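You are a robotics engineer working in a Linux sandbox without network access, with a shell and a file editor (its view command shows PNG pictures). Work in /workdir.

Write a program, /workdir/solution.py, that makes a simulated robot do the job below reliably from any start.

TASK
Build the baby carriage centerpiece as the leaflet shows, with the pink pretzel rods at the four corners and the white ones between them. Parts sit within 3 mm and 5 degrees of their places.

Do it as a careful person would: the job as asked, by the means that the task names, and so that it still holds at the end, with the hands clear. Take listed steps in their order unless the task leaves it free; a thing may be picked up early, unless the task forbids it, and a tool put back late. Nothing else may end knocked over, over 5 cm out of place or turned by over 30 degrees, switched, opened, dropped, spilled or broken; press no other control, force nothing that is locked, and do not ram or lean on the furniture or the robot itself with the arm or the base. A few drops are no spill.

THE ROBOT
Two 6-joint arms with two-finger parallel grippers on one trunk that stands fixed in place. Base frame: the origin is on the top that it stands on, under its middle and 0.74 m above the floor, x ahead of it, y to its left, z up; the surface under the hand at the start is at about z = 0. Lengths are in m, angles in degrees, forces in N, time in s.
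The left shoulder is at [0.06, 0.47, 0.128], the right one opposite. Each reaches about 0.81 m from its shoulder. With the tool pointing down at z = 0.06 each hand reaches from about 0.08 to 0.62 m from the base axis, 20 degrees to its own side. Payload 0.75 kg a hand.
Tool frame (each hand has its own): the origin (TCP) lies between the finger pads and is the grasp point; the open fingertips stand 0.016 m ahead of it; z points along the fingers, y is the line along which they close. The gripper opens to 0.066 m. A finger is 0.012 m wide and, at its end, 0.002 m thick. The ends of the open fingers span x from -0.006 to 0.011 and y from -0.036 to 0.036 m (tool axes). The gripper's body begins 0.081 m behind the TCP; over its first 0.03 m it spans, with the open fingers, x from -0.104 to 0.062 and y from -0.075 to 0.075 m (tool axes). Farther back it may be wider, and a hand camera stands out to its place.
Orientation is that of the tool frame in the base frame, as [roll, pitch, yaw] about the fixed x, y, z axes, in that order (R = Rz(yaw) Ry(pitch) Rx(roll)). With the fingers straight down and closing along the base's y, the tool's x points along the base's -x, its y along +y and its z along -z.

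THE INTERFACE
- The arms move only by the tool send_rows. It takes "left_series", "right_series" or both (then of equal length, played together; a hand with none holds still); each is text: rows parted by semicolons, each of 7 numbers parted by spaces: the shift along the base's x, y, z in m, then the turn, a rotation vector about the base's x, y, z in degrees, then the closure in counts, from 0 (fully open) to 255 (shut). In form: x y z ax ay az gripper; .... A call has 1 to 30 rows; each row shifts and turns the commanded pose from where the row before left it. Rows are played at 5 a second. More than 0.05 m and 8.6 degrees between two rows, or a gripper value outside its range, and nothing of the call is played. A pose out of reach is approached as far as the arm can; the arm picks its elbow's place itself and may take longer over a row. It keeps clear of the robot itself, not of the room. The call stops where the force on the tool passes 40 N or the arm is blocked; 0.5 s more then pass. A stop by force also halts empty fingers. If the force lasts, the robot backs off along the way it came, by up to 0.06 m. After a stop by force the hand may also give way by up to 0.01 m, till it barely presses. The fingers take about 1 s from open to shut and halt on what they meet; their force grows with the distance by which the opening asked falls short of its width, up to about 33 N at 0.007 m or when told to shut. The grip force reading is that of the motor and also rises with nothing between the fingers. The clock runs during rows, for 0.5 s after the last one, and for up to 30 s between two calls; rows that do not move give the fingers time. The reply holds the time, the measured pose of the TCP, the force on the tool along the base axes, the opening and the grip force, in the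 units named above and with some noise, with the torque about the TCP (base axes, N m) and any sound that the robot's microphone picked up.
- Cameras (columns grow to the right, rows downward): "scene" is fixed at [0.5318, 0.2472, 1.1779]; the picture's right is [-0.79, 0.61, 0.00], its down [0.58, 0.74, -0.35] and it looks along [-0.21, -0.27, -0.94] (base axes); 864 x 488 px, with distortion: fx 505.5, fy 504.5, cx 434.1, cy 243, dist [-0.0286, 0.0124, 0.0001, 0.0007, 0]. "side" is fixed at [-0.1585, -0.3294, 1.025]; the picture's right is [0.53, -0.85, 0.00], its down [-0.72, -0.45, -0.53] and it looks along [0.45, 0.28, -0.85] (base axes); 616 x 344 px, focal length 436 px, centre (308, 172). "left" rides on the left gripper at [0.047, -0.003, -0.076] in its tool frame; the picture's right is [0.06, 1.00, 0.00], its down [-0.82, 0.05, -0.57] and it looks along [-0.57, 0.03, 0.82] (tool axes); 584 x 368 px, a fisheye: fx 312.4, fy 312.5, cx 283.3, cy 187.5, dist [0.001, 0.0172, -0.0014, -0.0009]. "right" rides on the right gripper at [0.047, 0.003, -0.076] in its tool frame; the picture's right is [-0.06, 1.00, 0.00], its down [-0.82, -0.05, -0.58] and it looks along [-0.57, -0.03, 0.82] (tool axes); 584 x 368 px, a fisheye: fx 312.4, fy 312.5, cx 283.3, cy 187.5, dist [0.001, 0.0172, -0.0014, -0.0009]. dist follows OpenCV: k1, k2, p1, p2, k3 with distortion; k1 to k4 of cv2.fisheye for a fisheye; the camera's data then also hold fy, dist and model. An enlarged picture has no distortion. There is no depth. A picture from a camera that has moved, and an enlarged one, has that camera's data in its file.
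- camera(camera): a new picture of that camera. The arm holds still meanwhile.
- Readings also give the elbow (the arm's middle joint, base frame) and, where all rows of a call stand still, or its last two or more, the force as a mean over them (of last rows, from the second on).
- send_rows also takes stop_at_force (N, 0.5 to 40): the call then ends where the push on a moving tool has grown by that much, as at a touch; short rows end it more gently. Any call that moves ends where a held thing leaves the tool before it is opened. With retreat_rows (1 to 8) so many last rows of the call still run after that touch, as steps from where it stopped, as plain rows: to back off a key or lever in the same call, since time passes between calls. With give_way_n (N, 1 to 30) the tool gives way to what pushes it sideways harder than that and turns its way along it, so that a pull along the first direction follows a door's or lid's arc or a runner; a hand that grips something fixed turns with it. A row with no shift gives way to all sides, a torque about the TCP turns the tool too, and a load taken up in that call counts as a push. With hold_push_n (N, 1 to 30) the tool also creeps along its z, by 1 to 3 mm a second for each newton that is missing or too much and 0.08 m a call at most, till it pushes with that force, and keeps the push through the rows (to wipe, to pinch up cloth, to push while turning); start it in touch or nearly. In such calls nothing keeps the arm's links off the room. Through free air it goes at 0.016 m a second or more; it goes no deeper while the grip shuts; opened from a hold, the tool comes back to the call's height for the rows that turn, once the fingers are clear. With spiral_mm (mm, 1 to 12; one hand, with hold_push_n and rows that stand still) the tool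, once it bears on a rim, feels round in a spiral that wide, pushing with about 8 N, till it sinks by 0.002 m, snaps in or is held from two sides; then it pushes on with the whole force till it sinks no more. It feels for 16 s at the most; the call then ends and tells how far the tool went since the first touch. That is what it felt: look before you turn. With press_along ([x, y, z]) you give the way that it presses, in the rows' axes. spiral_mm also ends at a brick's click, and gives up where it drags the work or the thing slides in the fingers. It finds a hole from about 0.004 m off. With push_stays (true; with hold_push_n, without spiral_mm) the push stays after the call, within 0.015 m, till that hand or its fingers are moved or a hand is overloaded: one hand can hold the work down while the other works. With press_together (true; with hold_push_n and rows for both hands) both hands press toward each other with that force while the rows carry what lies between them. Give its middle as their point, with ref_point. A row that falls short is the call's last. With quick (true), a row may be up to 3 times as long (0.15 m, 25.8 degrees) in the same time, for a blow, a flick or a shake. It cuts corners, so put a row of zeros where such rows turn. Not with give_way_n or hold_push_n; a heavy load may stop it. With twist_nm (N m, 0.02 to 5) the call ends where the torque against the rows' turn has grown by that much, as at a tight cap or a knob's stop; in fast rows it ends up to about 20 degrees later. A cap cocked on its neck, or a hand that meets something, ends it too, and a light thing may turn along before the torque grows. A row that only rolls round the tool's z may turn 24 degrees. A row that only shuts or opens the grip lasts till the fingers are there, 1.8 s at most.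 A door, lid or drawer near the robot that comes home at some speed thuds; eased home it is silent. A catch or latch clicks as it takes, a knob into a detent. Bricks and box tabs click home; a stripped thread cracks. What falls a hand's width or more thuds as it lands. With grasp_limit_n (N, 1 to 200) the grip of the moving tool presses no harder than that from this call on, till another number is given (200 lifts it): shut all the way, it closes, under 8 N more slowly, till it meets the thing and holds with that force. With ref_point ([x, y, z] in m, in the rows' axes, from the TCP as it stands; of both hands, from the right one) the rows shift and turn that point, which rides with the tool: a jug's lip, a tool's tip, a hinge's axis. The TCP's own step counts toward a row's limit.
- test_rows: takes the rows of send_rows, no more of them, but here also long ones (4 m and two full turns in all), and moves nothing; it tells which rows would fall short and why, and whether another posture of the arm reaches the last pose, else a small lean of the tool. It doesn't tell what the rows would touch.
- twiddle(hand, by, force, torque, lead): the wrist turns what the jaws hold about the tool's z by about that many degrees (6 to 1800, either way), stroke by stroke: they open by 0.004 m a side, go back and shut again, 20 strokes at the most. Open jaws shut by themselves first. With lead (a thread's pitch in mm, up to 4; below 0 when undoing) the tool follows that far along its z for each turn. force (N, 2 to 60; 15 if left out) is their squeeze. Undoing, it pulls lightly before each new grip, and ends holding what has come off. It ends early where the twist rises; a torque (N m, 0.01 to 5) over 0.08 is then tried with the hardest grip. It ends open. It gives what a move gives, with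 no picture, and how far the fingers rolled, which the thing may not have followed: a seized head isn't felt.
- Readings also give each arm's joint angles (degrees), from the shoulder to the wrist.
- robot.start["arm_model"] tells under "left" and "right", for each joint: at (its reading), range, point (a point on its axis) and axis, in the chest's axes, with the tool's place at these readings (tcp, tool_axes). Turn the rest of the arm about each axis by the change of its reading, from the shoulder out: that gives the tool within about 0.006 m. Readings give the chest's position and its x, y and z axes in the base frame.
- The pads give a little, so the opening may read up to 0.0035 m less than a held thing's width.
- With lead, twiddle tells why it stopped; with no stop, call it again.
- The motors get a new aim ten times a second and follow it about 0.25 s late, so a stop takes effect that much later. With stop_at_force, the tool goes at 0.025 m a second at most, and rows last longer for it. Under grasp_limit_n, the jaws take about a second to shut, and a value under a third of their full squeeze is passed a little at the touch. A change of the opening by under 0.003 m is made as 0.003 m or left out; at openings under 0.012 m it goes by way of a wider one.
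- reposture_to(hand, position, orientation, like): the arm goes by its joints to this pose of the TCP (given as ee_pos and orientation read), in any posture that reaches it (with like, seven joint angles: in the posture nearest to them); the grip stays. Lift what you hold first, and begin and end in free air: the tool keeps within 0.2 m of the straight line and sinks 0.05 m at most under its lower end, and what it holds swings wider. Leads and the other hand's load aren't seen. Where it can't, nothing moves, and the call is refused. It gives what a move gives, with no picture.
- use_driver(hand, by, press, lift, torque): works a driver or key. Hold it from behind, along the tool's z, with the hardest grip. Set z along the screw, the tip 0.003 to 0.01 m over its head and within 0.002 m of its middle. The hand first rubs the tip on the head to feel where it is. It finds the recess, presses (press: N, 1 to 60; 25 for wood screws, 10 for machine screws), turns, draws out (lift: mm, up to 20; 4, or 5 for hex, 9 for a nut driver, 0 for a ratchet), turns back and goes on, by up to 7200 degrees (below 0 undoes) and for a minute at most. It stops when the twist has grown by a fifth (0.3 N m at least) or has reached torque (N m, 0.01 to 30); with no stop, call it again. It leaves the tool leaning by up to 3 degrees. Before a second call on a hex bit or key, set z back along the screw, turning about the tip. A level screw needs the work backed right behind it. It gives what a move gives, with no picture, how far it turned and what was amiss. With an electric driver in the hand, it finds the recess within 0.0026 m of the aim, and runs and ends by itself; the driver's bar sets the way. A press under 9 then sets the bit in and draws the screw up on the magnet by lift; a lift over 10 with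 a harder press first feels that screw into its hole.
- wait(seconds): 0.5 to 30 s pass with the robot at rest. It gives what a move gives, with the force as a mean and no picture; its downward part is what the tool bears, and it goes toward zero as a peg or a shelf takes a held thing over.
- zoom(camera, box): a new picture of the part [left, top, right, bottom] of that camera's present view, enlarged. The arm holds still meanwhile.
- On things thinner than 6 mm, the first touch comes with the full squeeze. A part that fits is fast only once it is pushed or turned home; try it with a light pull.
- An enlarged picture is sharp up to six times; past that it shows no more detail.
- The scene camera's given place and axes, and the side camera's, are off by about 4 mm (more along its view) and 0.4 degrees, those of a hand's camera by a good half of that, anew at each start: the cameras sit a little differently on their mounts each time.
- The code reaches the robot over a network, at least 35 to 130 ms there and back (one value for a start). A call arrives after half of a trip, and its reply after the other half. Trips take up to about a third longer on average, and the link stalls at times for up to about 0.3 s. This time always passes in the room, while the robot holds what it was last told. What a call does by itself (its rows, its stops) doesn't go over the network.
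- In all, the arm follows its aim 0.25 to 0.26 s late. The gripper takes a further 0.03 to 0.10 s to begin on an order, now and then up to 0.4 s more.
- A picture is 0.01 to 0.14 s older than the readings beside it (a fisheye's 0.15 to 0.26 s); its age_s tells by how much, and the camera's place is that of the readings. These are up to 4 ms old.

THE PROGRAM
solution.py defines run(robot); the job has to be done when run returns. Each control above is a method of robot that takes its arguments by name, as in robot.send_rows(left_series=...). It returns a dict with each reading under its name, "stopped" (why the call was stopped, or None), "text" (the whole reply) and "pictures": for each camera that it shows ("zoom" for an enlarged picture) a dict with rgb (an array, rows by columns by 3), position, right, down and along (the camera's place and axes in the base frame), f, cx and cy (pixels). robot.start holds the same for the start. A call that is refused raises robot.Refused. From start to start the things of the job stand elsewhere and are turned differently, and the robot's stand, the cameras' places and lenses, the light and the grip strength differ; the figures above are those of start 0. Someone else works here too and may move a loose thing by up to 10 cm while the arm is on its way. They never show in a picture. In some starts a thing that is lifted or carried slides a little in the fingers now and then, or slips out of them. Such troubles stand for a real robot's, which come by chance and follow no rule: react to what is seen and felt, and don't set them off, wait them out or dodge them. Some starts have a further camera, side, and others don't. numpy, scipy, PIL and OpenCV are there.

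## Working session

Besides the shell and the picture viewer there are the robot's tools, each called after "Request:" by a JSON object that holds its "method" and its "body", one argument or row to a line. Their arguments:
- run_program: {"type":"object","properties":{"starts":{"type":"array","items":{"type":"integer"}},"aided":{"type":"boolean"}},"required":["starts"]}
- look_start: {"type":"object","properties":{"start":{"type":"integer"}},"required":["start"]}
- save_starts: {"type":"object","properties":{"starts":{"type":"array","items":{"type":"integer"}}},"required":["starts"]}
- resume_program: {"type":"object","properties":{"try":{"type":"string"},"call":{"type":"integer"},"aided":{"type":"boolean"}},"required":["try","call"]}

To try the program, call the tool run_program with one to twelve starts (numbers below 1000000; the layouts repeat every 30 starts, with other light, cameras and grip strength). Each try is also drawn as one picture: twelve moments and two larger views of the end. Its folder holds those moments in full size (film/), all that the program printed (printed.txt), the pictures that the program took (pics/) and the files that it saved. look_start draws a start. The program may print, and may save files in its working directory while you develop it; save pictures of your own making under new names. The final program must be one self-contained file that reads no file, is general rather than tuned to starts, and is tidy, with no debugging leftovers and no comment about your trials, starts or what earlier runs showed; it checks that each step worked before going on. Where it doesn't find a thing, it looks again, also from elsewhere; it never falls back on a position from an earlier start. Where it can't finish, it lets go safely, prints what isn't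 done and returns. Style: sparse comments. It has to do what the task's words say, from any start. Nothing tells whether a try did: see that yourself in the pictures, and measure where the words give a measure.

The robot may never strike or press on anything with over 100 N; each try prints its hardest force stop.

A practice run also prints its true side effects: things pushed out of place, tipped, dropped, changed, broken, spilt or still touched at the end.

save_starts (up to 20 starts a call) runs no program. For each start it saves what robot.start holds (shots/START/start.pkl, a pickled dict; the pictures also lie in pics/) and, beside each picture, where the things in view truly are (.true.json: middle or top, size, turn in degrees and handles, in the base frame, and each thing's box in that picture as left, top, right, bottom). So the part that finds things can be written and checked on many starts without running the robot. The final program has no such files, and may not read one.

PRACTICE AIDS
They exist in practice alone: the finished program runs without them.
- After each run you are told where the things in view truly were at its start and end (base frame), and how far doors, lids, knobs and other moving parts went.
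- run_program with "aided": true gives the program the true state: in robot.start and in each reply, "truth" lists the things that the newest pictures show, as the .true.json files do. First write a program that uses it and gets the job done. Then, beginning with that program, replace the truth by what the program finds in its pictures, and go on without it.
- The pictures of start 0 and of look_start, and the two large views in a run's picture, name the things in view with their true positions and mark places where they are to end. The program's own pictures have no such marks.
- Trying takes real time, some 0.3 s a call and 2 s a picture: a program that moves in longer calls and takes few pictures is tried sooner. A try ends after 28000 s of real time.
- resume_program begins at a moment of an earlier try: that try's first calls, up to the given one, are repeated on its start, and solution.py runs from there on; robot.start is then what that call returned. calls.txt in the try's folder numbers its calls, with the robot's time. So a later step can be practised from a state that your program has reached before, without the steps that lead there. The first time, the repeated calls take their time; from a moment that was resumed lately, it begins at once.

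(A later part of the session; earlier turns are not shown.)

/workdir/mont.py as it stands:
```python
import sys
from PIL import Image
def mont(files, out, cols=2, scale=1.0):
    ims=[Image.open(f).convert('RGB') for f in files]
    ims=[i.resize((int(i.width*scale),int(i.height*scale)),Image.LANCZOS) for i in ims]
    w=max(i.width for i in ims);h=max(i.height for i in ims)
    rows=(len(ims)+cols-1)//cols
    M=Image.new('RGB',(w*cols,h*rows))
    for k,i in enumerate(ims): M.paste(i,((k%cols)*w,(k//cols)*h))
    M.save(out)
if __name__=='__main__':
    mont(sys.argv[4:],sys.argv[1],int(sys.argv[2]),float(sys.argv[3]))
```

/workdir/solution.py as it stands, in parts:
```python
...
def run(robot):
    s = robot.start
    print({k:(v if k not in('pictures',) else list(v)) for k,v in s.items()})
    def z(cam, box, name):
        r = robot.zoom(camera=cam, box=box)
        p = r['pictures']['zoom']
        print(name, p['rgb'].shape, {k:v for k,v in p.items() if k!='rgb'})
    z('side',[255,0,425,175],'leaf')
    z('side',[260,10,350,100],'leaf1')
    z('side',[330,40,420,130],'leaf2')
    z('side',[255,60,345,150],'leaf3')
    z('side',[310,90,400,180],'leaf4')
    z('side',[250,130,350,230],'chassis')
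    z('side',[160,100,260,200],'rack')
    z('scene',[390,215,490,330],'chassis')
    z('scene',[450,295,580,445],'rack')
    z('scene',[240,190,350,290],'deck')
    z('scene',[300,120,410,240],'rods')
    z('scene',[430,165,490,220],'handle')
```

View /workdir/tmp/a.png

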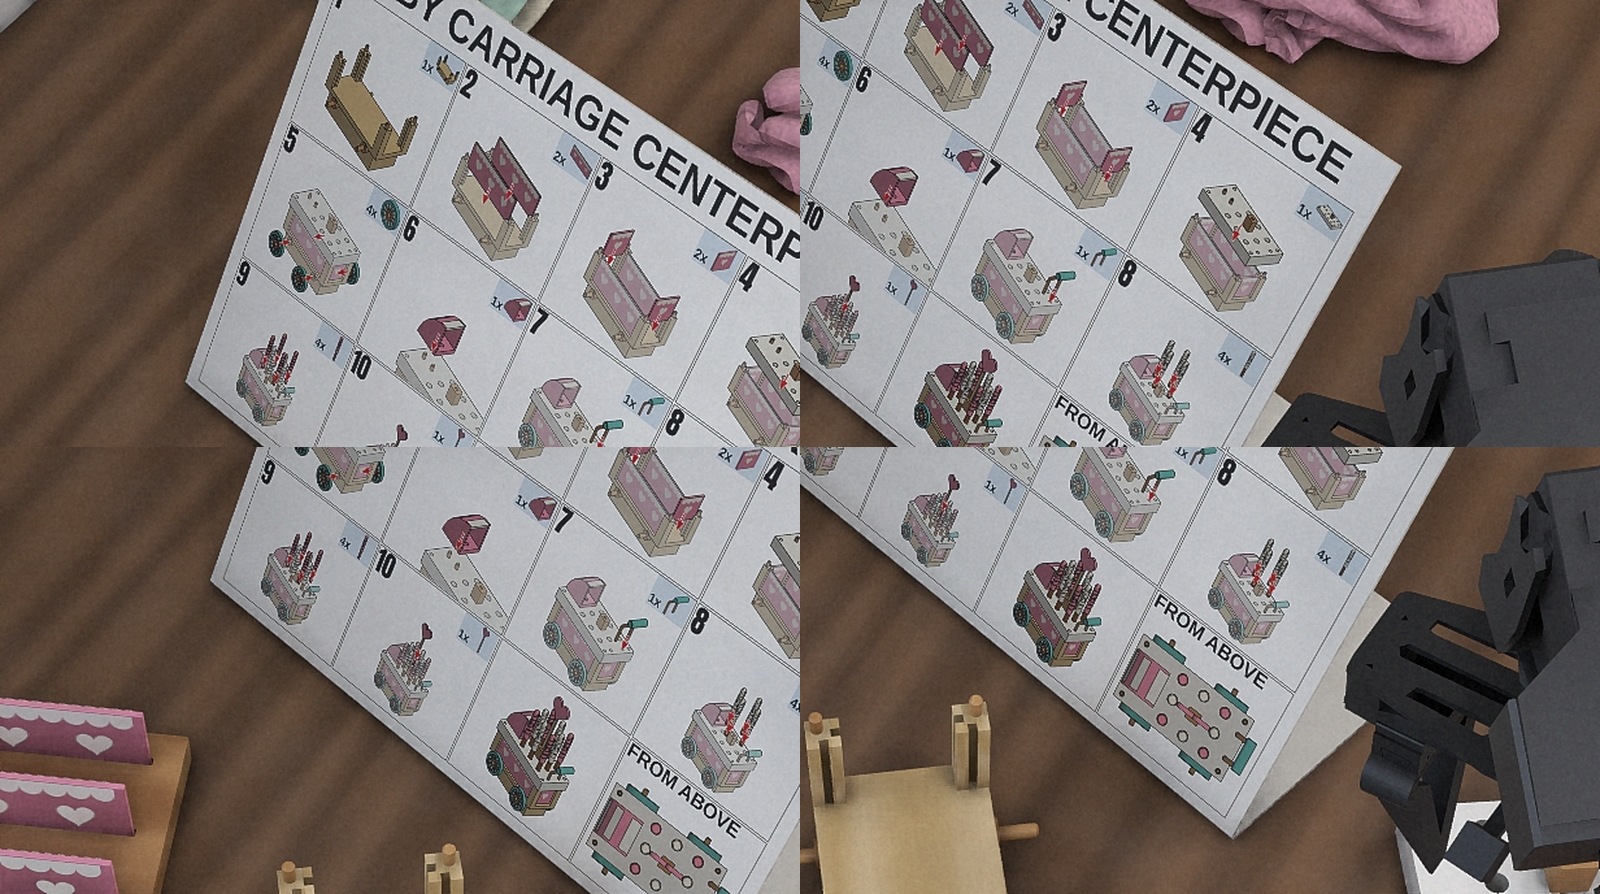

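View /workdir/tmp/b.png

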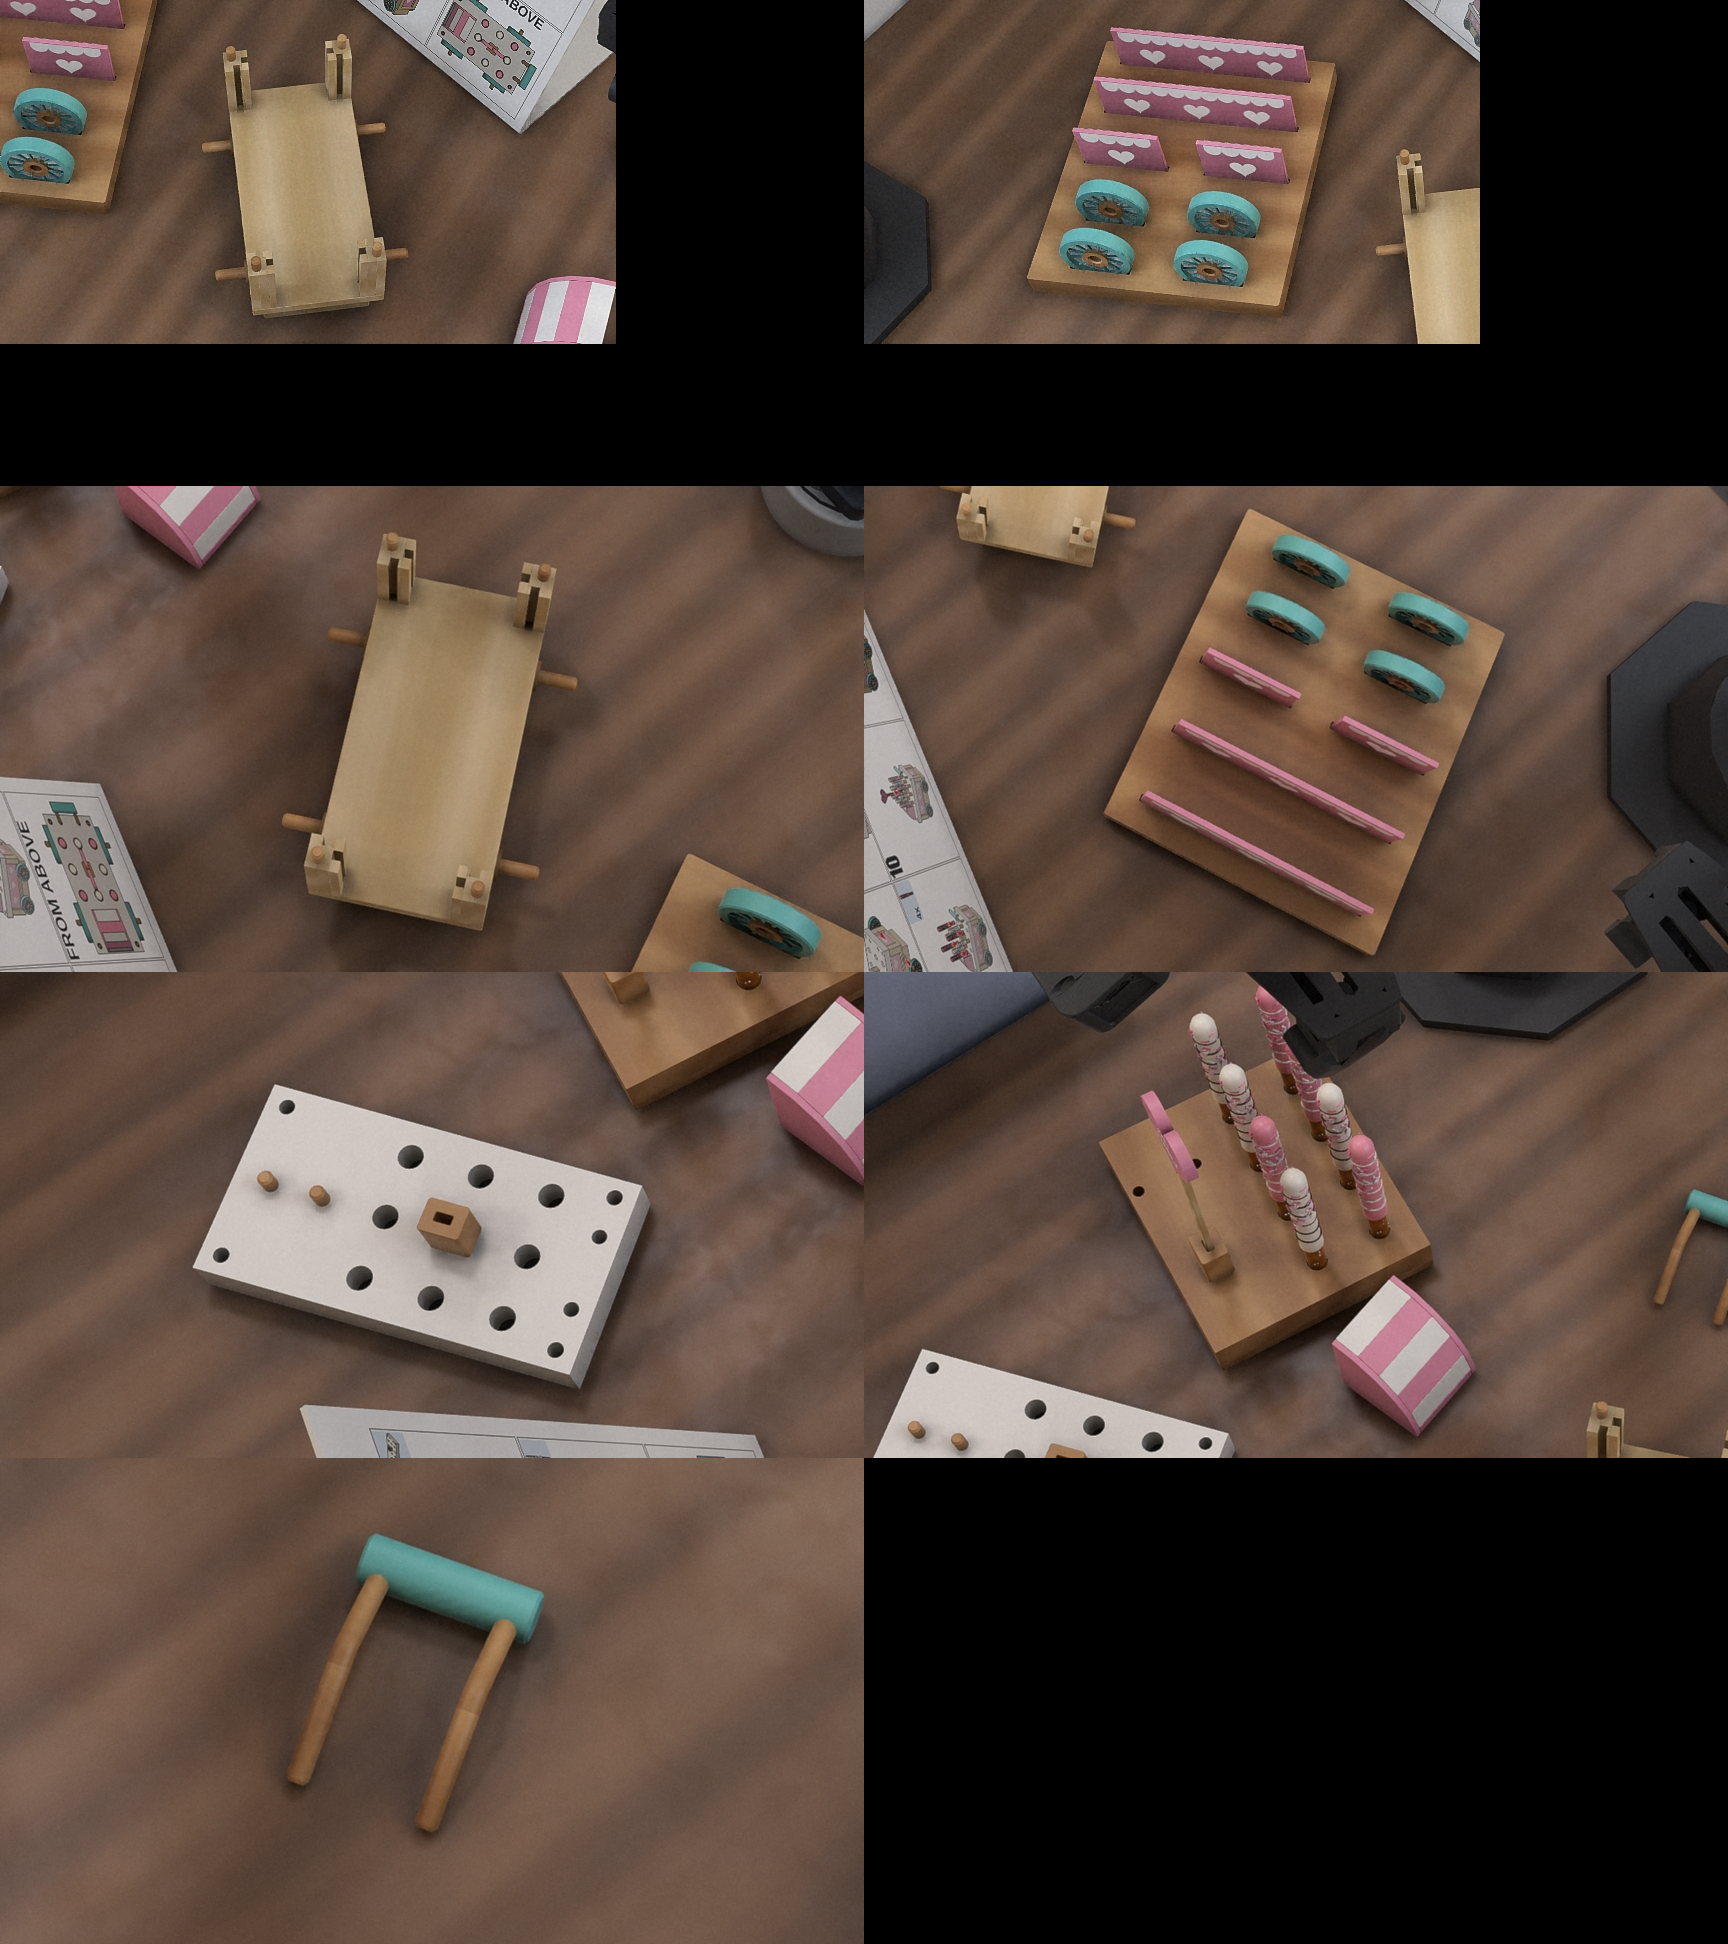

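```bash
cd /workdir; cat > tmp/lay.py <<'EOF'
import json,glob,pickle
import numpy as np
for s in range(20):
    st=pickle.load(open(f'shots/{s}/start.pkl','rb'))
    th={}
    for f in glob.glob(f'shots/{s}/pics/*.true.json'):
        for t in json.load(open(f))['things']:
            th[(t['name'],tuple(t['centre']))]=t
    print('== ',s,list(st['pictures']),'L',st['left_ee_pos'],'R',st['right_ee_pos'],'scene',np.round(st['pictures']['scene']['position'],2), st['pictures']['scene']['rgb'].shape, st['arm_model']['left']['point'][1],st['arm_model']['right']['point'][1], st['chest position'])
    seen=set()
    o=[]
    for (n,c),t in sorted(th.items()):
        if n in seen: continue
        seen.add(n)
        o.append(f"{n.replace('carriage ','').replace(' pretzel rod','')[:7]} {c[0]:.2f},{c[1]:.2f},{c[2]:.3f} y{t['yaw']:.0f} t{t['tilt']}")
    print('   ','|'.join(o))
EOF
python3 tmp/lay.py; python3 mont.py tmp/a.png 3 0.7 shots/{1,2,3,4,5,6,7,8,9,10,11,12}/pics/000_scene.png
```

```text
==  0 ['scene', 'right', 'left', 'side'] L [0.3004, 0.4708, 0.3257] R [0.3033, -0.288, 0.3296] scene [0.53 0.25 1.18] (488, 864, 3) [0.06, 0.47, 0.0] [0.06, -0.47, 0.0] [-0.0, 0.0001, 0.128]
    chassis 0.31,-0.01,0.056 y-140 t0|deck 0.53,-0.30,0.026 y126 t0|handle 0.12,-0.17,0.005 y-150 t68|hood 0.32,-0.23,0.030 y-76 t0|wheel 0.19,0.26,0.035 y-65 t0|heart s 0.37,-0.35,0.113 y-98 t1|long si 0.34,0.28,0.035 y-65 t0|pink 0.28,-0.31,0.073 y-98 t0|short e 0.27,0.30,0.035 y-65 t0|white 0.32,-0.32,0.073 y-98 t0
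==  1 ['scene', 'right', 'left', 'side'] L [0.397, 0.4708, 0.2904] R [0.354, -0.3556, 0.2952] scene [-0.04  0.14  1.13] (488, 864, 3) [0.06, 0.47, 0.0] [0.06, -0.47, 0.0] [-0.0001, 0.0001, 0.1279]
    chassis 0.33,-0.04,0.056 y-113 t0|deck 0.51,-0.31,0.026 y-7 t0|handle 0.42,-0.43,0.005 y7 t68|hood 0.30,-0.22,0.030 y-74 t0|wheel 0.20,0.30,0.035 y-115 t0|heart s 0.33,-0.33,0.113 y-91 t1|long si 0.35,0.28,0.035 y-115 t0|pink 0.23,-0.30,0.073 y-91 t0|short e 0.28,0.26,0.035 y-115 t0|white 0.28,-0.30,0.073 y-91 t0
==  2 ['scene', 'right', 'left', 'side'] L [0.3966, 0.4699, 0.2897] R [0.3177, -0.2726, 0.2941] scene [ 0.34 -0.41  1.56] (488, 864, 3) [0.06, 0.47, 0.0] [0.06, -0.47, 0.0] [-0.0, 0.0002, 0.1282]
    chassis 0.28,-0.01,0.056 y-131 t0|deck 0.61,-0.36,0.026 y-152 t0|handle 0.23,-0.20,0.005 y-104 t68|hood 0.40,-0.19,0.030 y-85 t0|wheel 0.19,0.30,0.035 y-89 t0|heart s 0.34,-0.38,0.113 y-96 t2|long si 0.34,0.26,0.035 y-89 t0|pink 0.24,-0.34,0.073 y-94 t0|short e 0.29,0.31,0.035 y-89 t0|white 0.29,-0.34,0.073 y-95 t6
==  3 ['scene', 'right', 'left', 'side'] L [0.3003, 0.4696, 0.3404] R [0.3047, -0.2878, 0.3436] scene [-0.12 -0.    1.13] (488, 864, 3) [0.06, 0.47, 0.0] [0.06, -0.47, 0.0] [0.0001, -0.0, 0.1281]
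    chassis 0.32,-0.04,0.056 y140 t0|deck 0.50,-0.27,0.026 y-163 t0|handle 0.41,-0.45,0.005 y35 t68|hood 0.32,-0.23,0.030 y-94 t0|wheel 0.14,0.26,0.035 y-77 t0|heart s 0.30,-0.34,0.113 y-90 t1|long si 0.30,0.25,0.035 y-77 t0|pink 0.20,-0.31,0.073 y-90 t0|short e 0.23,0.28,0.035 y-77 t0|white 0.25,-0.31,0.073 y-90 t0
==  4 ['scene', 'right', 'left', 'side'] L [0.301, 0.4698, 0.3261] R [0.2992, -0.1903, 0.3157] scene [0.02 0.05 1.15] (488, 864, 3) [0.06, 0.47, 0.0] [0.06, -0.47, 0.0] [0.0001, -0.0, 0.1279]
    chassis 0.38,0.03,0.056 y-91 t0|deck 0.56,-0.23,0.026 y-115 t0|handle 0.18,-0.16,0.005 y-171 t68|hood 0.37,-0.14,0.030 y-81 t0|wheel 0.21,0.33,0.035 y-79 t0|heart s 0.29,-0.28,0.113 y-56 t1|long si 0.36,0.32,0.035 y-79 t0|pink 0.20,-0.31,0.073 y-56 t0|short e 0.30,0.36,0.035 y-79 t0|white 0.23,-0.29,0.073 y-56 t0
==  5 ['scene', 'right', 'left', 'side'] L [0.2683, 0.1121, 0.2932] R [0.3119, -0.1679, 0.2937] scene [ 0.5  -0.29  1.5 ] (488, 864, 3) [0.06, 0.47, 0.0] [0.06, -0.47, 0.0] [0.0001, 0.0001, 0.128]
    chassis 0.36,0.05,0.056 y97 t0|deck 0.53,-0.30,0.026 y179 t0|handle 0.12,-0.17,0.005 y-27 t68|hood 0.30,-0.13,0.030 y-125 t0|wheel 0.25,0.33,0.035 y-114 t0|heart s 0.34,-0.28,0.113 y-92 t1|long si 0.40,0.32,0.035 y-114 t0|pink 0.24,-0.25,0.073 y-92 t0|short e 0.33,0.29,0.035 y-114 t0|white 0.29,-0.25,0.073 y-92 t0
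==  6 ['scene', 'right', 'left', 'side'] L [0.2852, 0.0559, 0.2925] R [0.2905, -0.2026, 0.3213] scene [-0.   -0.03  1.14] (488, 864, 3) [0.06, 0.47, 0.0] [0.06, -0.47, 0.0] [-0.0, 0.0001, 0.1279]
    chassis 0.36,0.05,0.056 y-90 t0|deck 0.51,-0.33,0.026 y-96 t0|handle 0.36,-0.50,0.005 y71 t68|hood 0.34,-0.14,0.030 y-59 t0|wheel 0.22,0.33,0.035 y-89 t0|heart s 0.31,-0.36,0.113 y-87 t1|long si 0.37,0.28,0.035 y-89 t0|pink 0.21,-0.34,0.073 y-87 t0|short e 0.31,0.33,0.035 y-89 t0|white 0.25,-0.33,0.073 y-87 t0
==  7 ['scene', 'right', 'left', 'side'] L [0.3971, 0.4707, 0.29] R [0.3583, -0.34, 0.2949] scene [0.32 0.09 1.2 ] (488, 864, 3) [0.06, 0.47, 0.0] [0.06, -0.47, 0.0] [0.0001, 0.0001, 0.1279]
    chassis 0.32,-0.02,0.056 y-149 t0|deck 0.53,-0.28,0.026 y21 t0|handle 0.22,-0.18,0.005 y-16 t68|hood 0.34,-0.22,0.030 y-108 t0|wheel 0.16,0.29,0.035 y-112 t0|heart s 0.29,-0.35,0.113 y-77 t1|long si 0.31,0.28,0.035 y-112 t0|pink 0.18,-0.34,0.073 y-77 t0|short e 0.25,0.25,0.035 y-112 t0|white 0.23,-0.33,0.073 y-77 t0
==  8 ['scene', 'right', 'left', 'side'] L [0.3002, 0.4702, 0.3263] R [0.3009, -0.2913, 0.3503] scene [-0.05  0.18  1.14] (488, 864, 3) [0.06, 0.47, 0.0] [0.06, -0.47, 0.0] [0.0002, 0.0001, 0.128]
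    chassis 0.24,-0.00,0.056 y27 t0|deck 0.46,-0.23,0.026 y-89 t0|handle 0.39,-0.49,0.005 y-34 t68|hood 0.26,-0.20,0.030 y-100 t0|wheel 0.22,0.34,0.035 y-84 t0|heart s 0.33,-0.37,0.113 y-86 t1|long si 0.37,0.31,0.035 y-84 t0|pink 0.23,-0.35,0.073 y-86 t0|short e 0.32,0.35,0.035 y-84 t0|white 0.27,-0.35,0.073 y-86 t0
==  9 ['scene', 'right', 'left', 'side'] L [0.3004, 0.47, 0.3338] R [0.3548, -0.328, 0.3371] scene [ 0.19 -0.11  1.28] (488, 864, 3) [0.06, 0.47, 0.0] [0.06, -0.47, 0.0] [-0.0001, -0.0, 0.1282]
    chassis 0.26,0.00,0.056 y61 t0|deck 0.48,-0.28,0.026 y-105 t0|handle 0.58,-0.48,0.005 y141 t68|hood 0.29,-0.19,0.030 y-118 t0|wheel 0.21,0.33,0.035 y-79 t0|heart s 0.35,-0.37,0.113 y-98 t1|long si 0.36,0.31,0.035 y-79 t0|pink 0.26,-0.33,0.073 y-98 t0|short e 0.30,0.35,0.035 y-79 t0|white 0.30,-0.33,0.073 y-98 t0
==  10 ['scene', 'right', 'left', 'side'] L [0.3966, 0.4701, 0.2899] R [0.3255, -0.2632, 0.2943] scene [0.04 0.27 1.15] (488, 864, 3) [0.06, 0.47, 0.0] [0.06, -0.47, 0.0] [-0.0, -0.0001, 0.1279]
    chassis 0.24,0.01,0.056 y86 t0|deck 0.41,-0.24,0.026 y-90 t0|handle 0.31,-0.49,0.005 y144 t68|hood 0.39,-0.04,0.030 y-122 t0|wheel 0.21,0.33,0.035 y-82 t0|heart s 0.31,-0.28,0.113 y-90 t1|long si 0.36,0.30,0.035 y-82 t0|pink 0.21,-0.25,0.073 y-90 t0|short e 0.30,0.34,0.035 y-82 t0|white 0.26,-0.25,0.073 y-90 t0
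==  11 ['scene', 'right', 'left', 'side'] L [0.2688, 0.1088, 0.2934] R [0.298, -0.1918, 0.2944] scene [-0.03 -0.12  1.2 ] (488, 864, 3) [0.06, 0.47, 0.0] [0.06, -0.47, 0.0] [0.0, -0.0001, 0.128]
    chassis 0.23,0.01,0.056 y179 t0|deck 0.42,-0.32,0.026 y-18 t0|handle 0.46,-0.08,0.005 y-104 t68|hood 0.30,-0.19,0.030 y-100 t0|wheel 0.16,0.30,0.035 y-104 t0|heart s 0.18,-0.20,0.113 y-90 t1|long si 0.31,0.31,0.035 y-104 t0|pink 0.08,-0.17,0.073 y-90 t0|short e 0.25,0.27,0.035 y-104 t0|white 0.13,-0.17,0.073 y-90 t0
==  12 ['scene', 'right', 'left', 'side'] L [0.3971, 0.4701, 0.2902] R [0.3218, -0.3728, 0.2955] scene [-0.29 -0.05  1.48] (488, 864, 3) [0.06, 0.47, 0.0] [0.06, -0.47, 0.0] [0.0001, -0.0001, 0.1278]
    chassis 0.31,-0.03,0.056 y64 t0|deck 0.46,-0.40,0.026 y-73 t0|handle 0.32,-0.51,0.005 y166 t68|hood 0.23,-0.22,0.030 y-84 t0|wheel 0.18,0.19,0.035 y-91 t0|heart s 0.28,-0.34,0.113 y-64 t1|long si 0.33,0.23,0.035 y-91 t0|pink 0.18,-0.35,0.073 y-64 t0|short e 0.27,0.18,0.035 y-91 t0|white 0.22,-0.33,0.073 y-64 t0
==  13 ['scene', 'right', 'left', 'side'] L [0.3975, 0.4698, 0.2899] R [0.3898, -0.3968, 0.2944] scene [0.03 0.18 1.17] (488, 864, 3) [0.06, 0.47, 0.0] [0.06, -0.47, 0.0] [-0.0001, -0.0, 0.1281]
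    chassis 0.21,-0.03,0.056 y175 t0|deck 0.51,-0.33,0.026 y14 t0|handle 0.21,-0.43,0.019 y97 t93|hood 0.38,-0.12,0.030 y-85 t0|wheel 0.23,0.25,0.035 y-112 t0|heart s 0.34,-0.33,0.113 y-96 t1|long si 0.38,0.24,0.035 y-112 t0|pink 0.25,-0.29,0.073 y-96 t0|short e 0.31,0.21,0.035 y-112 t0|white 0.29,-0.29,0.073 y-96 t0
==  14 ['scene', 'right', 'left', 'side'] L [0.397, 0.4696, 0.2908] R [0.3003, -0.2918, 0.2949] scene [0.01 0.06 1.22] (488, 864, 3) [0.06, 0.47, 0.0] [0.06, -0.47, 0.0] [-0.0001, 0.0, 0.128]
    chassis 0.38,-0.01,0.056 y78 t0|deck 0.54,-0.36,0.026 y-48 t0|handle 0.17,-0.16,0.005 y77 t68|hood 0.30,-0.21,0.030 y-51 t0|wheel 0.23,0.32,0.035 y-86 t0|heart s 0.35,-0.39,0.113 y-97 t1|long si 0.38,0.28,0.035 y-86 t0|pink 0.25,-0.34,0.073 y-97 t0|short e 0.32,0.33,0.035 y-86 t0|white 0.29,-0.35,0.073 y-97 t0
==  15 ['scene', 'right', 'left', 'side'] L [0.2857, 0.0513, 0.2923] R [0.245, -0.1561, 0.2944] scene [0.68 0.21 1.5 ] (488, 864, 3) [0.06, 0.47, 0.0] [0.06, -0.47, 0.0] [0.0001, -0.0, 0.1279]
    chassis 0.34,0.01,0.056 y-78 t0|deck 0.51,-0.31,0.026 y-80 t0|handle 0.50,-0.49,0.005 y141 t68|hood 0.34,-0.19,0.030 y-87 t0|wheel 0.27,0.28,0.035 y-101 t0|heart s 0.31,-0.33,0.113 y-84 t1|long si 0.42,0.29,0.035 y-101 t0|pink 0.21,-0.31,0.073 y-84 t0|short e 0.36,0.25,0.035 y-101 t0|white 0.26,-0.30,0.073 y-84 t0
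==  16 ['scene', 'right', 'left', 'side'] L [0.3972, 0.4695, 0.2899] R [0.3598, -0.3058, 0.2938] scene [-0.02  0.12  1.17] (488, 864, 3) [0.06, 0.47, 0.0] [0.06, -0.47, 0.0] [0.0001, 0.0, 0.1279]
    chassis 0.30,0.01,0.056 y91 t0|deck 0.46,-0.33,0.026 y-104 t0|handle 0.25,-0.20,0.005 y-95 t68|hood 0.36,-0.15,0.030 y-83 t0|wheel 0.20,0.32,0.035 y-86 t0|heart s 0.34,-0.37,0.113 y-93 t1|long si 0.35,0.28,0.035 y-86 t0|pink 0.24,-0.33,0.073 y-93 t0|short e 0.29,0.33,0.035 y-86 t0|white 0.28,-0.33,0.073 y-93 t0
==  17 ['scene', 'right', 'left', 'side'] L [0.3968, 0.4694, 0.2898] R [0.3287, -0.304, 0.2944] scene [0.11 0.   1.21] (488, 864, 3) [0.06, 0.47, 0.0] [0.06, -0.47, 0.0] [0.0001, 0.0001, 0.128]
    chassis 0.39,0.00,0.056 y99 t0|deck 0.55,-0.22,0.026 y171 t0|handle 0.12,-0.08,0.005 y-75 t68|hood 0.27,-0.17,0.030 y-64 t0|wheel 0.16,0.28,0.035 y-112 t0|heart s 0.29,-0.34,0.113 y-66 t1|long si 0.31,0.27,0.035 y-112 t0|pink 0.19,-0.35,0.073 y-66 t0|short e 0.24,0.24,0.035 y-112 t0|white 0.23,-0.33,0.073 y-66 t0
==  18 ['scene', 'right', 'left', 'side'] L [0.3972, 0.4695, 0.2875] R [0.3981, -0.2722, 0.2932] scene [-0.08  0.14  1.5 ] (488, 864, 3) [0.06, 0.47, 0.0] [0.06, -0.47, 0.0] [0.0, -0.0, 0.128]
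    chassis 0.35,-0.00,0.056 y51 t0|deck 0.51,-0.35,0.026 y-17 t0|handle 0.26,-0.51,0.005 y0 t68|hood 0.20,-0.19,0.030 y-75 t0|wheel 0.20,0.26,0.035 y-93 t0|heart s 0.31,-0.32,0.113 y-94 t1|long si 0.35,0.29,0.035 y-93 t0|pink 0.21,-0.29,0.073 y-94 t0|short e 0.29,0.24,0.035 y-93 t0|white 0.26,-0.29,0.073 y-94 t0
==  19 ['scene', 'right', 'left', 'side'] L [0.3968, 0.4711, 0.2907] R [0.3312, -0.3446, 0.2951] scene [-0.04  0.04  1.12] (488, 864, 3) [0.06, 0.47, 0.0] [0.06, -0.47, 0.0] [-0.0001, -0.0, 0.128]
    chassis 0.19,-0.07,0.056 y-2 t0|deck 0.47,-0.26,0.026 y-92 t0|handle 0.09,-0.23,0.005 y-98 t68|hood 0.37,-0.08,0.030 y-66 t0|wheel 0.25,0.30,0.035 y-82 t0|heart s 0.36,-0.35,0.113 y-92 t1|long si 0.40,0.27,0.035 y-82 t0|pink 0.26,-0.32,0.073 y-92 t0|short e 0.34,0.32,0.035 y-82 t0|white 0.31,-0.32,0.073 y-92 t0
```

View /workdir/tmp/a.png

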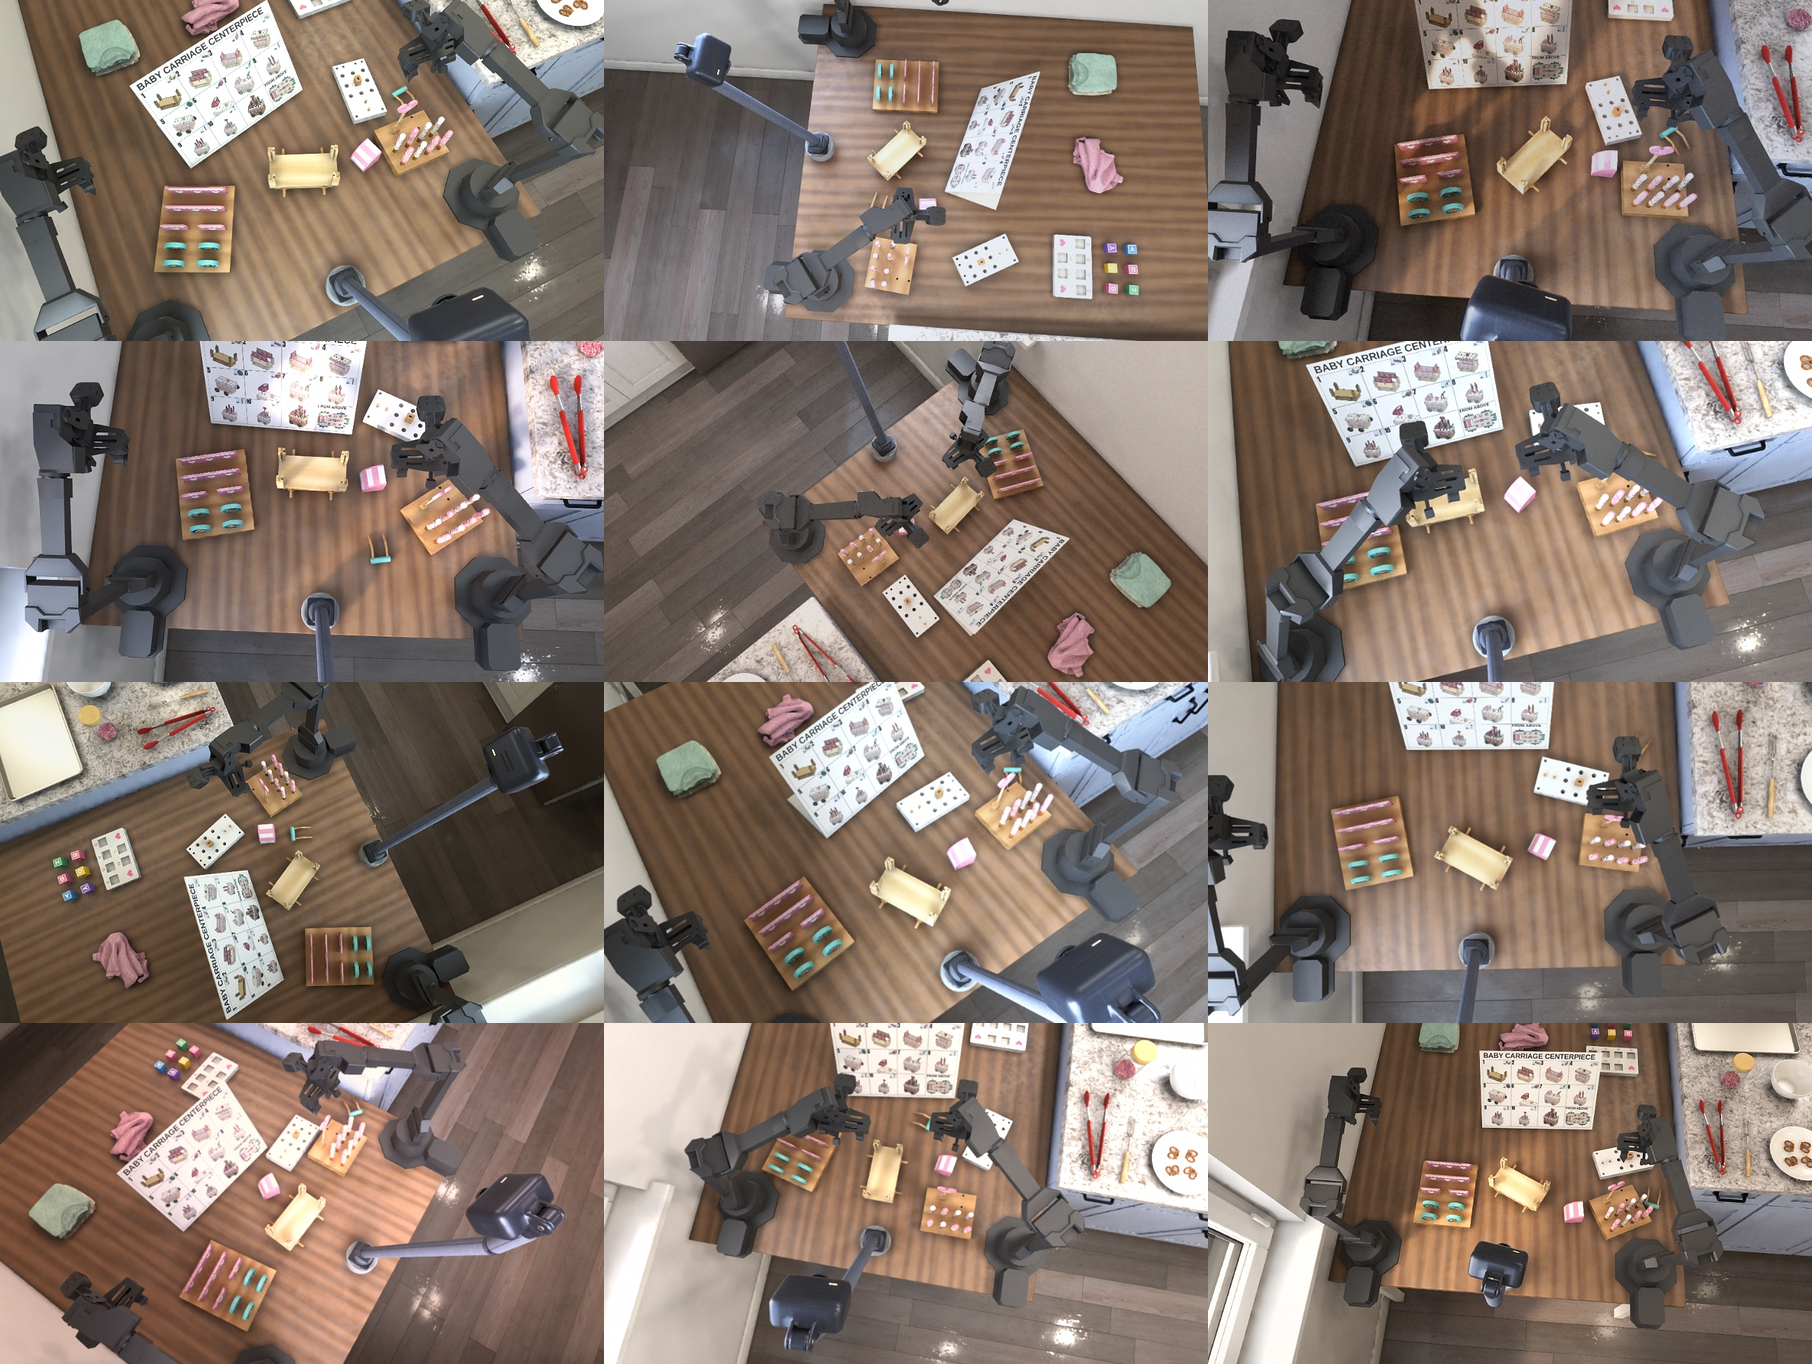

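```bash
cd /workdir; cat > solution.py <<'EOF'
import pickle, time, os, numpy as np
def run(robot):
    print(os.getcwd(), os.listdir('.'), [a for a in dir(robot) if not a.startswith('_')])
    log=[]
    def mv(rows, **k):
        t=time.time()
        r=robot.send_rows(right_series=';'.join(' '.join(f'{v:.6f}' for v in row) for row in rows), **k)
        log.append((rows,k,{a:b for a,b in r.items() if a not in('pictures','truth')}))
        print(np.round(np.sum(rows,0),4), r['clock'], r['right_ee_pos'], r['right_orientation'], r['right_joint angles'], r['right_wrist_force'], list(r['pictures']), round(time.time()-t,2))
        return r
    r=mv([[0,0,0,0,0,0,0]]*3)
    print(r['text'])
    print(r.keys())
    mv([[0,0.02,0,0,0,0,0]]*10)
    mv([[0,0,0,0,0,0,0]]*3)
    mv([[0,0,-0.01,0,0,0,0]]*8)
    mv([[0,0,0,0,0,0,0]]*3)
    for ax in range(3):
        for sg in (1,-1,-1,1):
            for i in range(4):
                row=[0]*7; row[ax]=sg*0.002
                mv([row])
    for ax in range(3,6):
        for sg in (1,-1,-1,1):
            for i in range(3):
                row=[0]*7; row[ax]=sg*1.0
                mv([row])
    t=time.time(); r=robot.camera(camera='right'); print(time.time()-t, r['text'], r.keys())
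    t=time.time(); r=robot.zoom(camera='right',box=[200,50,400,200]); print(time.time()-t, r['text'], r.keys())
    print(robot.test_rows(right_series='0 0.5 0 0 0 0 0;0.3 0 0 0 0 0 0')['text'])
    pickle.dump(log,open('log.pkl','wb'))
EOF
```

```text
(no output)
```

Request:
{"method": "run_program", "body": {
  "starts": [0]
}}

```text
start 0: the program ran to its end; ended at 75 s after 92 calls; force stops 0; side effects: none; picture: runs/003_start0/film.png
truly, at the start (base frame, m): carriage chassis middle [0.307, -0.012, 0.056], turned -140.0 degrees; long side panel middle [0.338, 0.28, 0.035], turned -65.0 degrees; short end panel middle [0.27, 0.303, 0.035], turned -65.0 degrees; long side panel middle [0.385, 0.302, 0.035], turned -65.0 degrees; short end panel middle [0.312, 0.213, 0.035], turned -65.0 degrees; carriage wheel middle [0.186, 0.259, 0.035], turned -65.0 degrees; carriage wheel middle [0.223, 0.177, 0.035], turned -65.0 degrees; carriage wheel middle [0.226, 0.278, 0.035], turned -65.0 degrees; carriage wheel middle [0.264, 0.196, 0.035], turned -65.0 degrees; carriage deck middle [0.533, -0.305, 0.026], turned 126.0 degrees; carriage hood middle [0.319, -0.228, 0.03], turned -76.0 degrees; carriage handle middle [0.12, -0.174, 0.005], turned -150.0 degrees; heart sign middle [0.373, -0.353, 0.113], turned -98.0 degrees; pink pretzel rod middle [0.28, -0.309, 0.073], turned -98.0 degrees; white pretzel rod middle [0.324, -0.316, 0.073], turned -98.0 degrees; pink pretzel rod middle [0.318, -0.355, 0.073], turned -98.0 degrees
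truly, at the end (base frame, m): carriage chassis middle [0.307, -0.012, 0.056], turned -140.0 degrees; long side panel middle [0.338, 0.28, 0.035], turned -65.0 degrees; short end panel middle [0.27, 0.303, 0.035], turned -65.0 degrees; long side panel middle [0.385, 0.302, 0.035], turned -65.0 degrees; short end panel middle [0.312, 0.213, 0.035], turned -65.0 degrees; carriage wheel middle [0.186, 0.259, 0.035], turned -65.0 degrees; carriage wheel middle [0.223, 0.177, 0.035], turned -65.0 degrees; carriage wheel middle [0.226, 0.278, 0.035], turned -65.0 degrees; carriage wheel middle [0.264, 0.196, 0.035], turned -65.0 degrees; carriage deck middle [0.533, -0.305, 0.026], turned 126.0 degrees; carriage hood middle [0.319, -0.228, 0.03], turned -76.0 degrees; carriage handle middle [0.12, -0.174, 0.005], turned -150.0 degrees; heart sign middle [0.373, -0.353, 0.113], turned -98.0 degrees; pink pretzel rod middle [0.28, -0.309, 0.073], turned -98.0 degrees; white pretzel rod middle [0.324, -0.316, 0.073], turned -98.0 degrees; pink pretzel rod middle [0.318, -0.355, 0.073], turned -98.0 degrees
57.8] [-2.4, -2.6, -7.9] [] 0.59
[0. 0. 0. 0. 1. 0. 0.] 64.4 [0.3026, -0.0868, 0.2384] [-178.4, 0.4, -179.7] [58.2, 20.7, 0.0, 59.5, -1.1, 100.9, 57.6] [-4.2, -5.0, -7.2] [] 0.79
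[0. 0. 0. 0. 1. 0. 0.] 65.2 [0.3023, -0.0874, 0.2414] [-178.8, -0.3, -179.7] [57.8, 20.7, 0.0, 59.0, -0.4, 101.5, 57.4] [-6.4, -9.9, -8.7] [] 0.57
[0. 0. 0. 0. 0. 1. 0.] 66.0 [0.3018, -0.0879, 0.2419] [-178.8, -0.6, -179.0] [57.7, 20.7, 0.0, 58.9, -0.1, 101.7, 56.6] [-1.7, -3.0, -2.9] [] 0.67
[0. 0. 0. 0. 0. 1. 0.] 66.8 [0.3021, -0.0879, 0.2418] [-178.8, -0.5, -177.9] [57.7, 20.7, 0.0, 58.9, -0.2, 101.6, 55.5] [-3.9, -6.3, -5.5] [] 1.06
[0. 0. 0. 0. 0. 1. 0.] 67.6 [0.3021, -0.0878, 0.2419] [-179.0, -0.7, -176.9] [57.7, 20.7, 0.0, 58.9, 0.0, 101.7, 54.5] [-2.8, -3.5, -5.1] [] 0.57
[ 0.  0.  0.  0.  0. -1.  0.] 68.4 [0.3019, -0.088, 0.2421] [-178.9, -0.7, -177.6] [57.7, 20.7, 0.0, 58.8, 0.0, 101.8, 55.2] [-3.3, -5.9, -7.0] [] 0.58
[ 0.  0.  0.  0.  0. -1.  0.] 69.4 [0.3023, -0.0877, 0.2422] [-179.0, -0.6, -178.6] [57.6, 20.7, 0.0, 58.8, 0.0, 101.6, 56.2] [-3.3, -3.8, -5.3] [] 0.73
[ 0.  0.  0.  0.  0. -1.  0.] 70.2 [0.3023, -0.0877, 0.2425] [-179.0, -0.6, -179.4] [57.6, 20.7, 0.0, 58.8, 0.0, 101.7, 57.0] [-6.0, -9.2, -8.0] [] 0.59
[ 0.  0.  0.  0.  0. -1.  0.] 70.9 [0.3024, -0.0877, 0.2427] [-179.0, -0.6, 179.3] [57.6, 20.7, 0.0, 58.8, 0.0, 101.7, 58.2] [-0.4, -0.5, -1.9] [] 0.62
[ 0.  0.  0.  0.  0. -1.  0.] 71.7 [0.3024, -0.0877, 0.2427] [-179.0, -0.5, 178.6] [57.6, 20.7, 0.0, 58.7, 0.0, 101.7, 59.0] [-0.9, -1.6, -1.6] [] 0.59
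[ 0.  0.  0.  0.  0. -1.  0.] 72.5 [0.3024, -0.0877, 0.2428] [-179.0, -0.5, 177.7] [57.6, 20.7, 0.0, 58.7, 0.0, 101.7, 59.9] [-5.7, -10.1, -7.6] [] 1.08
[0. 0. 0. 0. 0. 1. 0.] 73.3 [0.3024, -0.0876, 0.243] [-179.0, -0.5, 177.7] [57.6, 20.7, 0.0, 58.7, 0.0, 101.7, 59.8] [-0.8, -0.7, -1.8] [] 0.61
[0. 0. 0. 0. 0. 1. 0.] 74.1 [0.3025, -0.0876, 0.243] [-179.0, -0.5, 179.0] [57.6, 20.7, 0.0, 58.7, 0.0, 101.7, 58.6] [-1.5, -1.5, -2.0] [] 0.62
[0. 0. 0. 0. 0. 1. 0.] 74.8 [0.3024, -0.0876, 0.2432] [-179.0, -0.5, 179.8] [57.6, 20.7, 0.0, 58.7, 0.0, 101.7, 57.8] [-0.4, -1.4, -2.5] [] 0.59
1.1879746913909912 taken dict_keys(['stopped', 'text', 'taken', 'pictures'])
0.8819341659545898 2.62 times; it has an f, cx and cy of its own dict_keys(['stopped', 'text', '2.62 times; it has an f, cx and cy of its own', 'pictures'])
right hand would fall short: row 1, 2 (row 1: the arm is stretched; short by 0.429 m and 0.0 degrees; no clear posture reaches the last pose from here)
```

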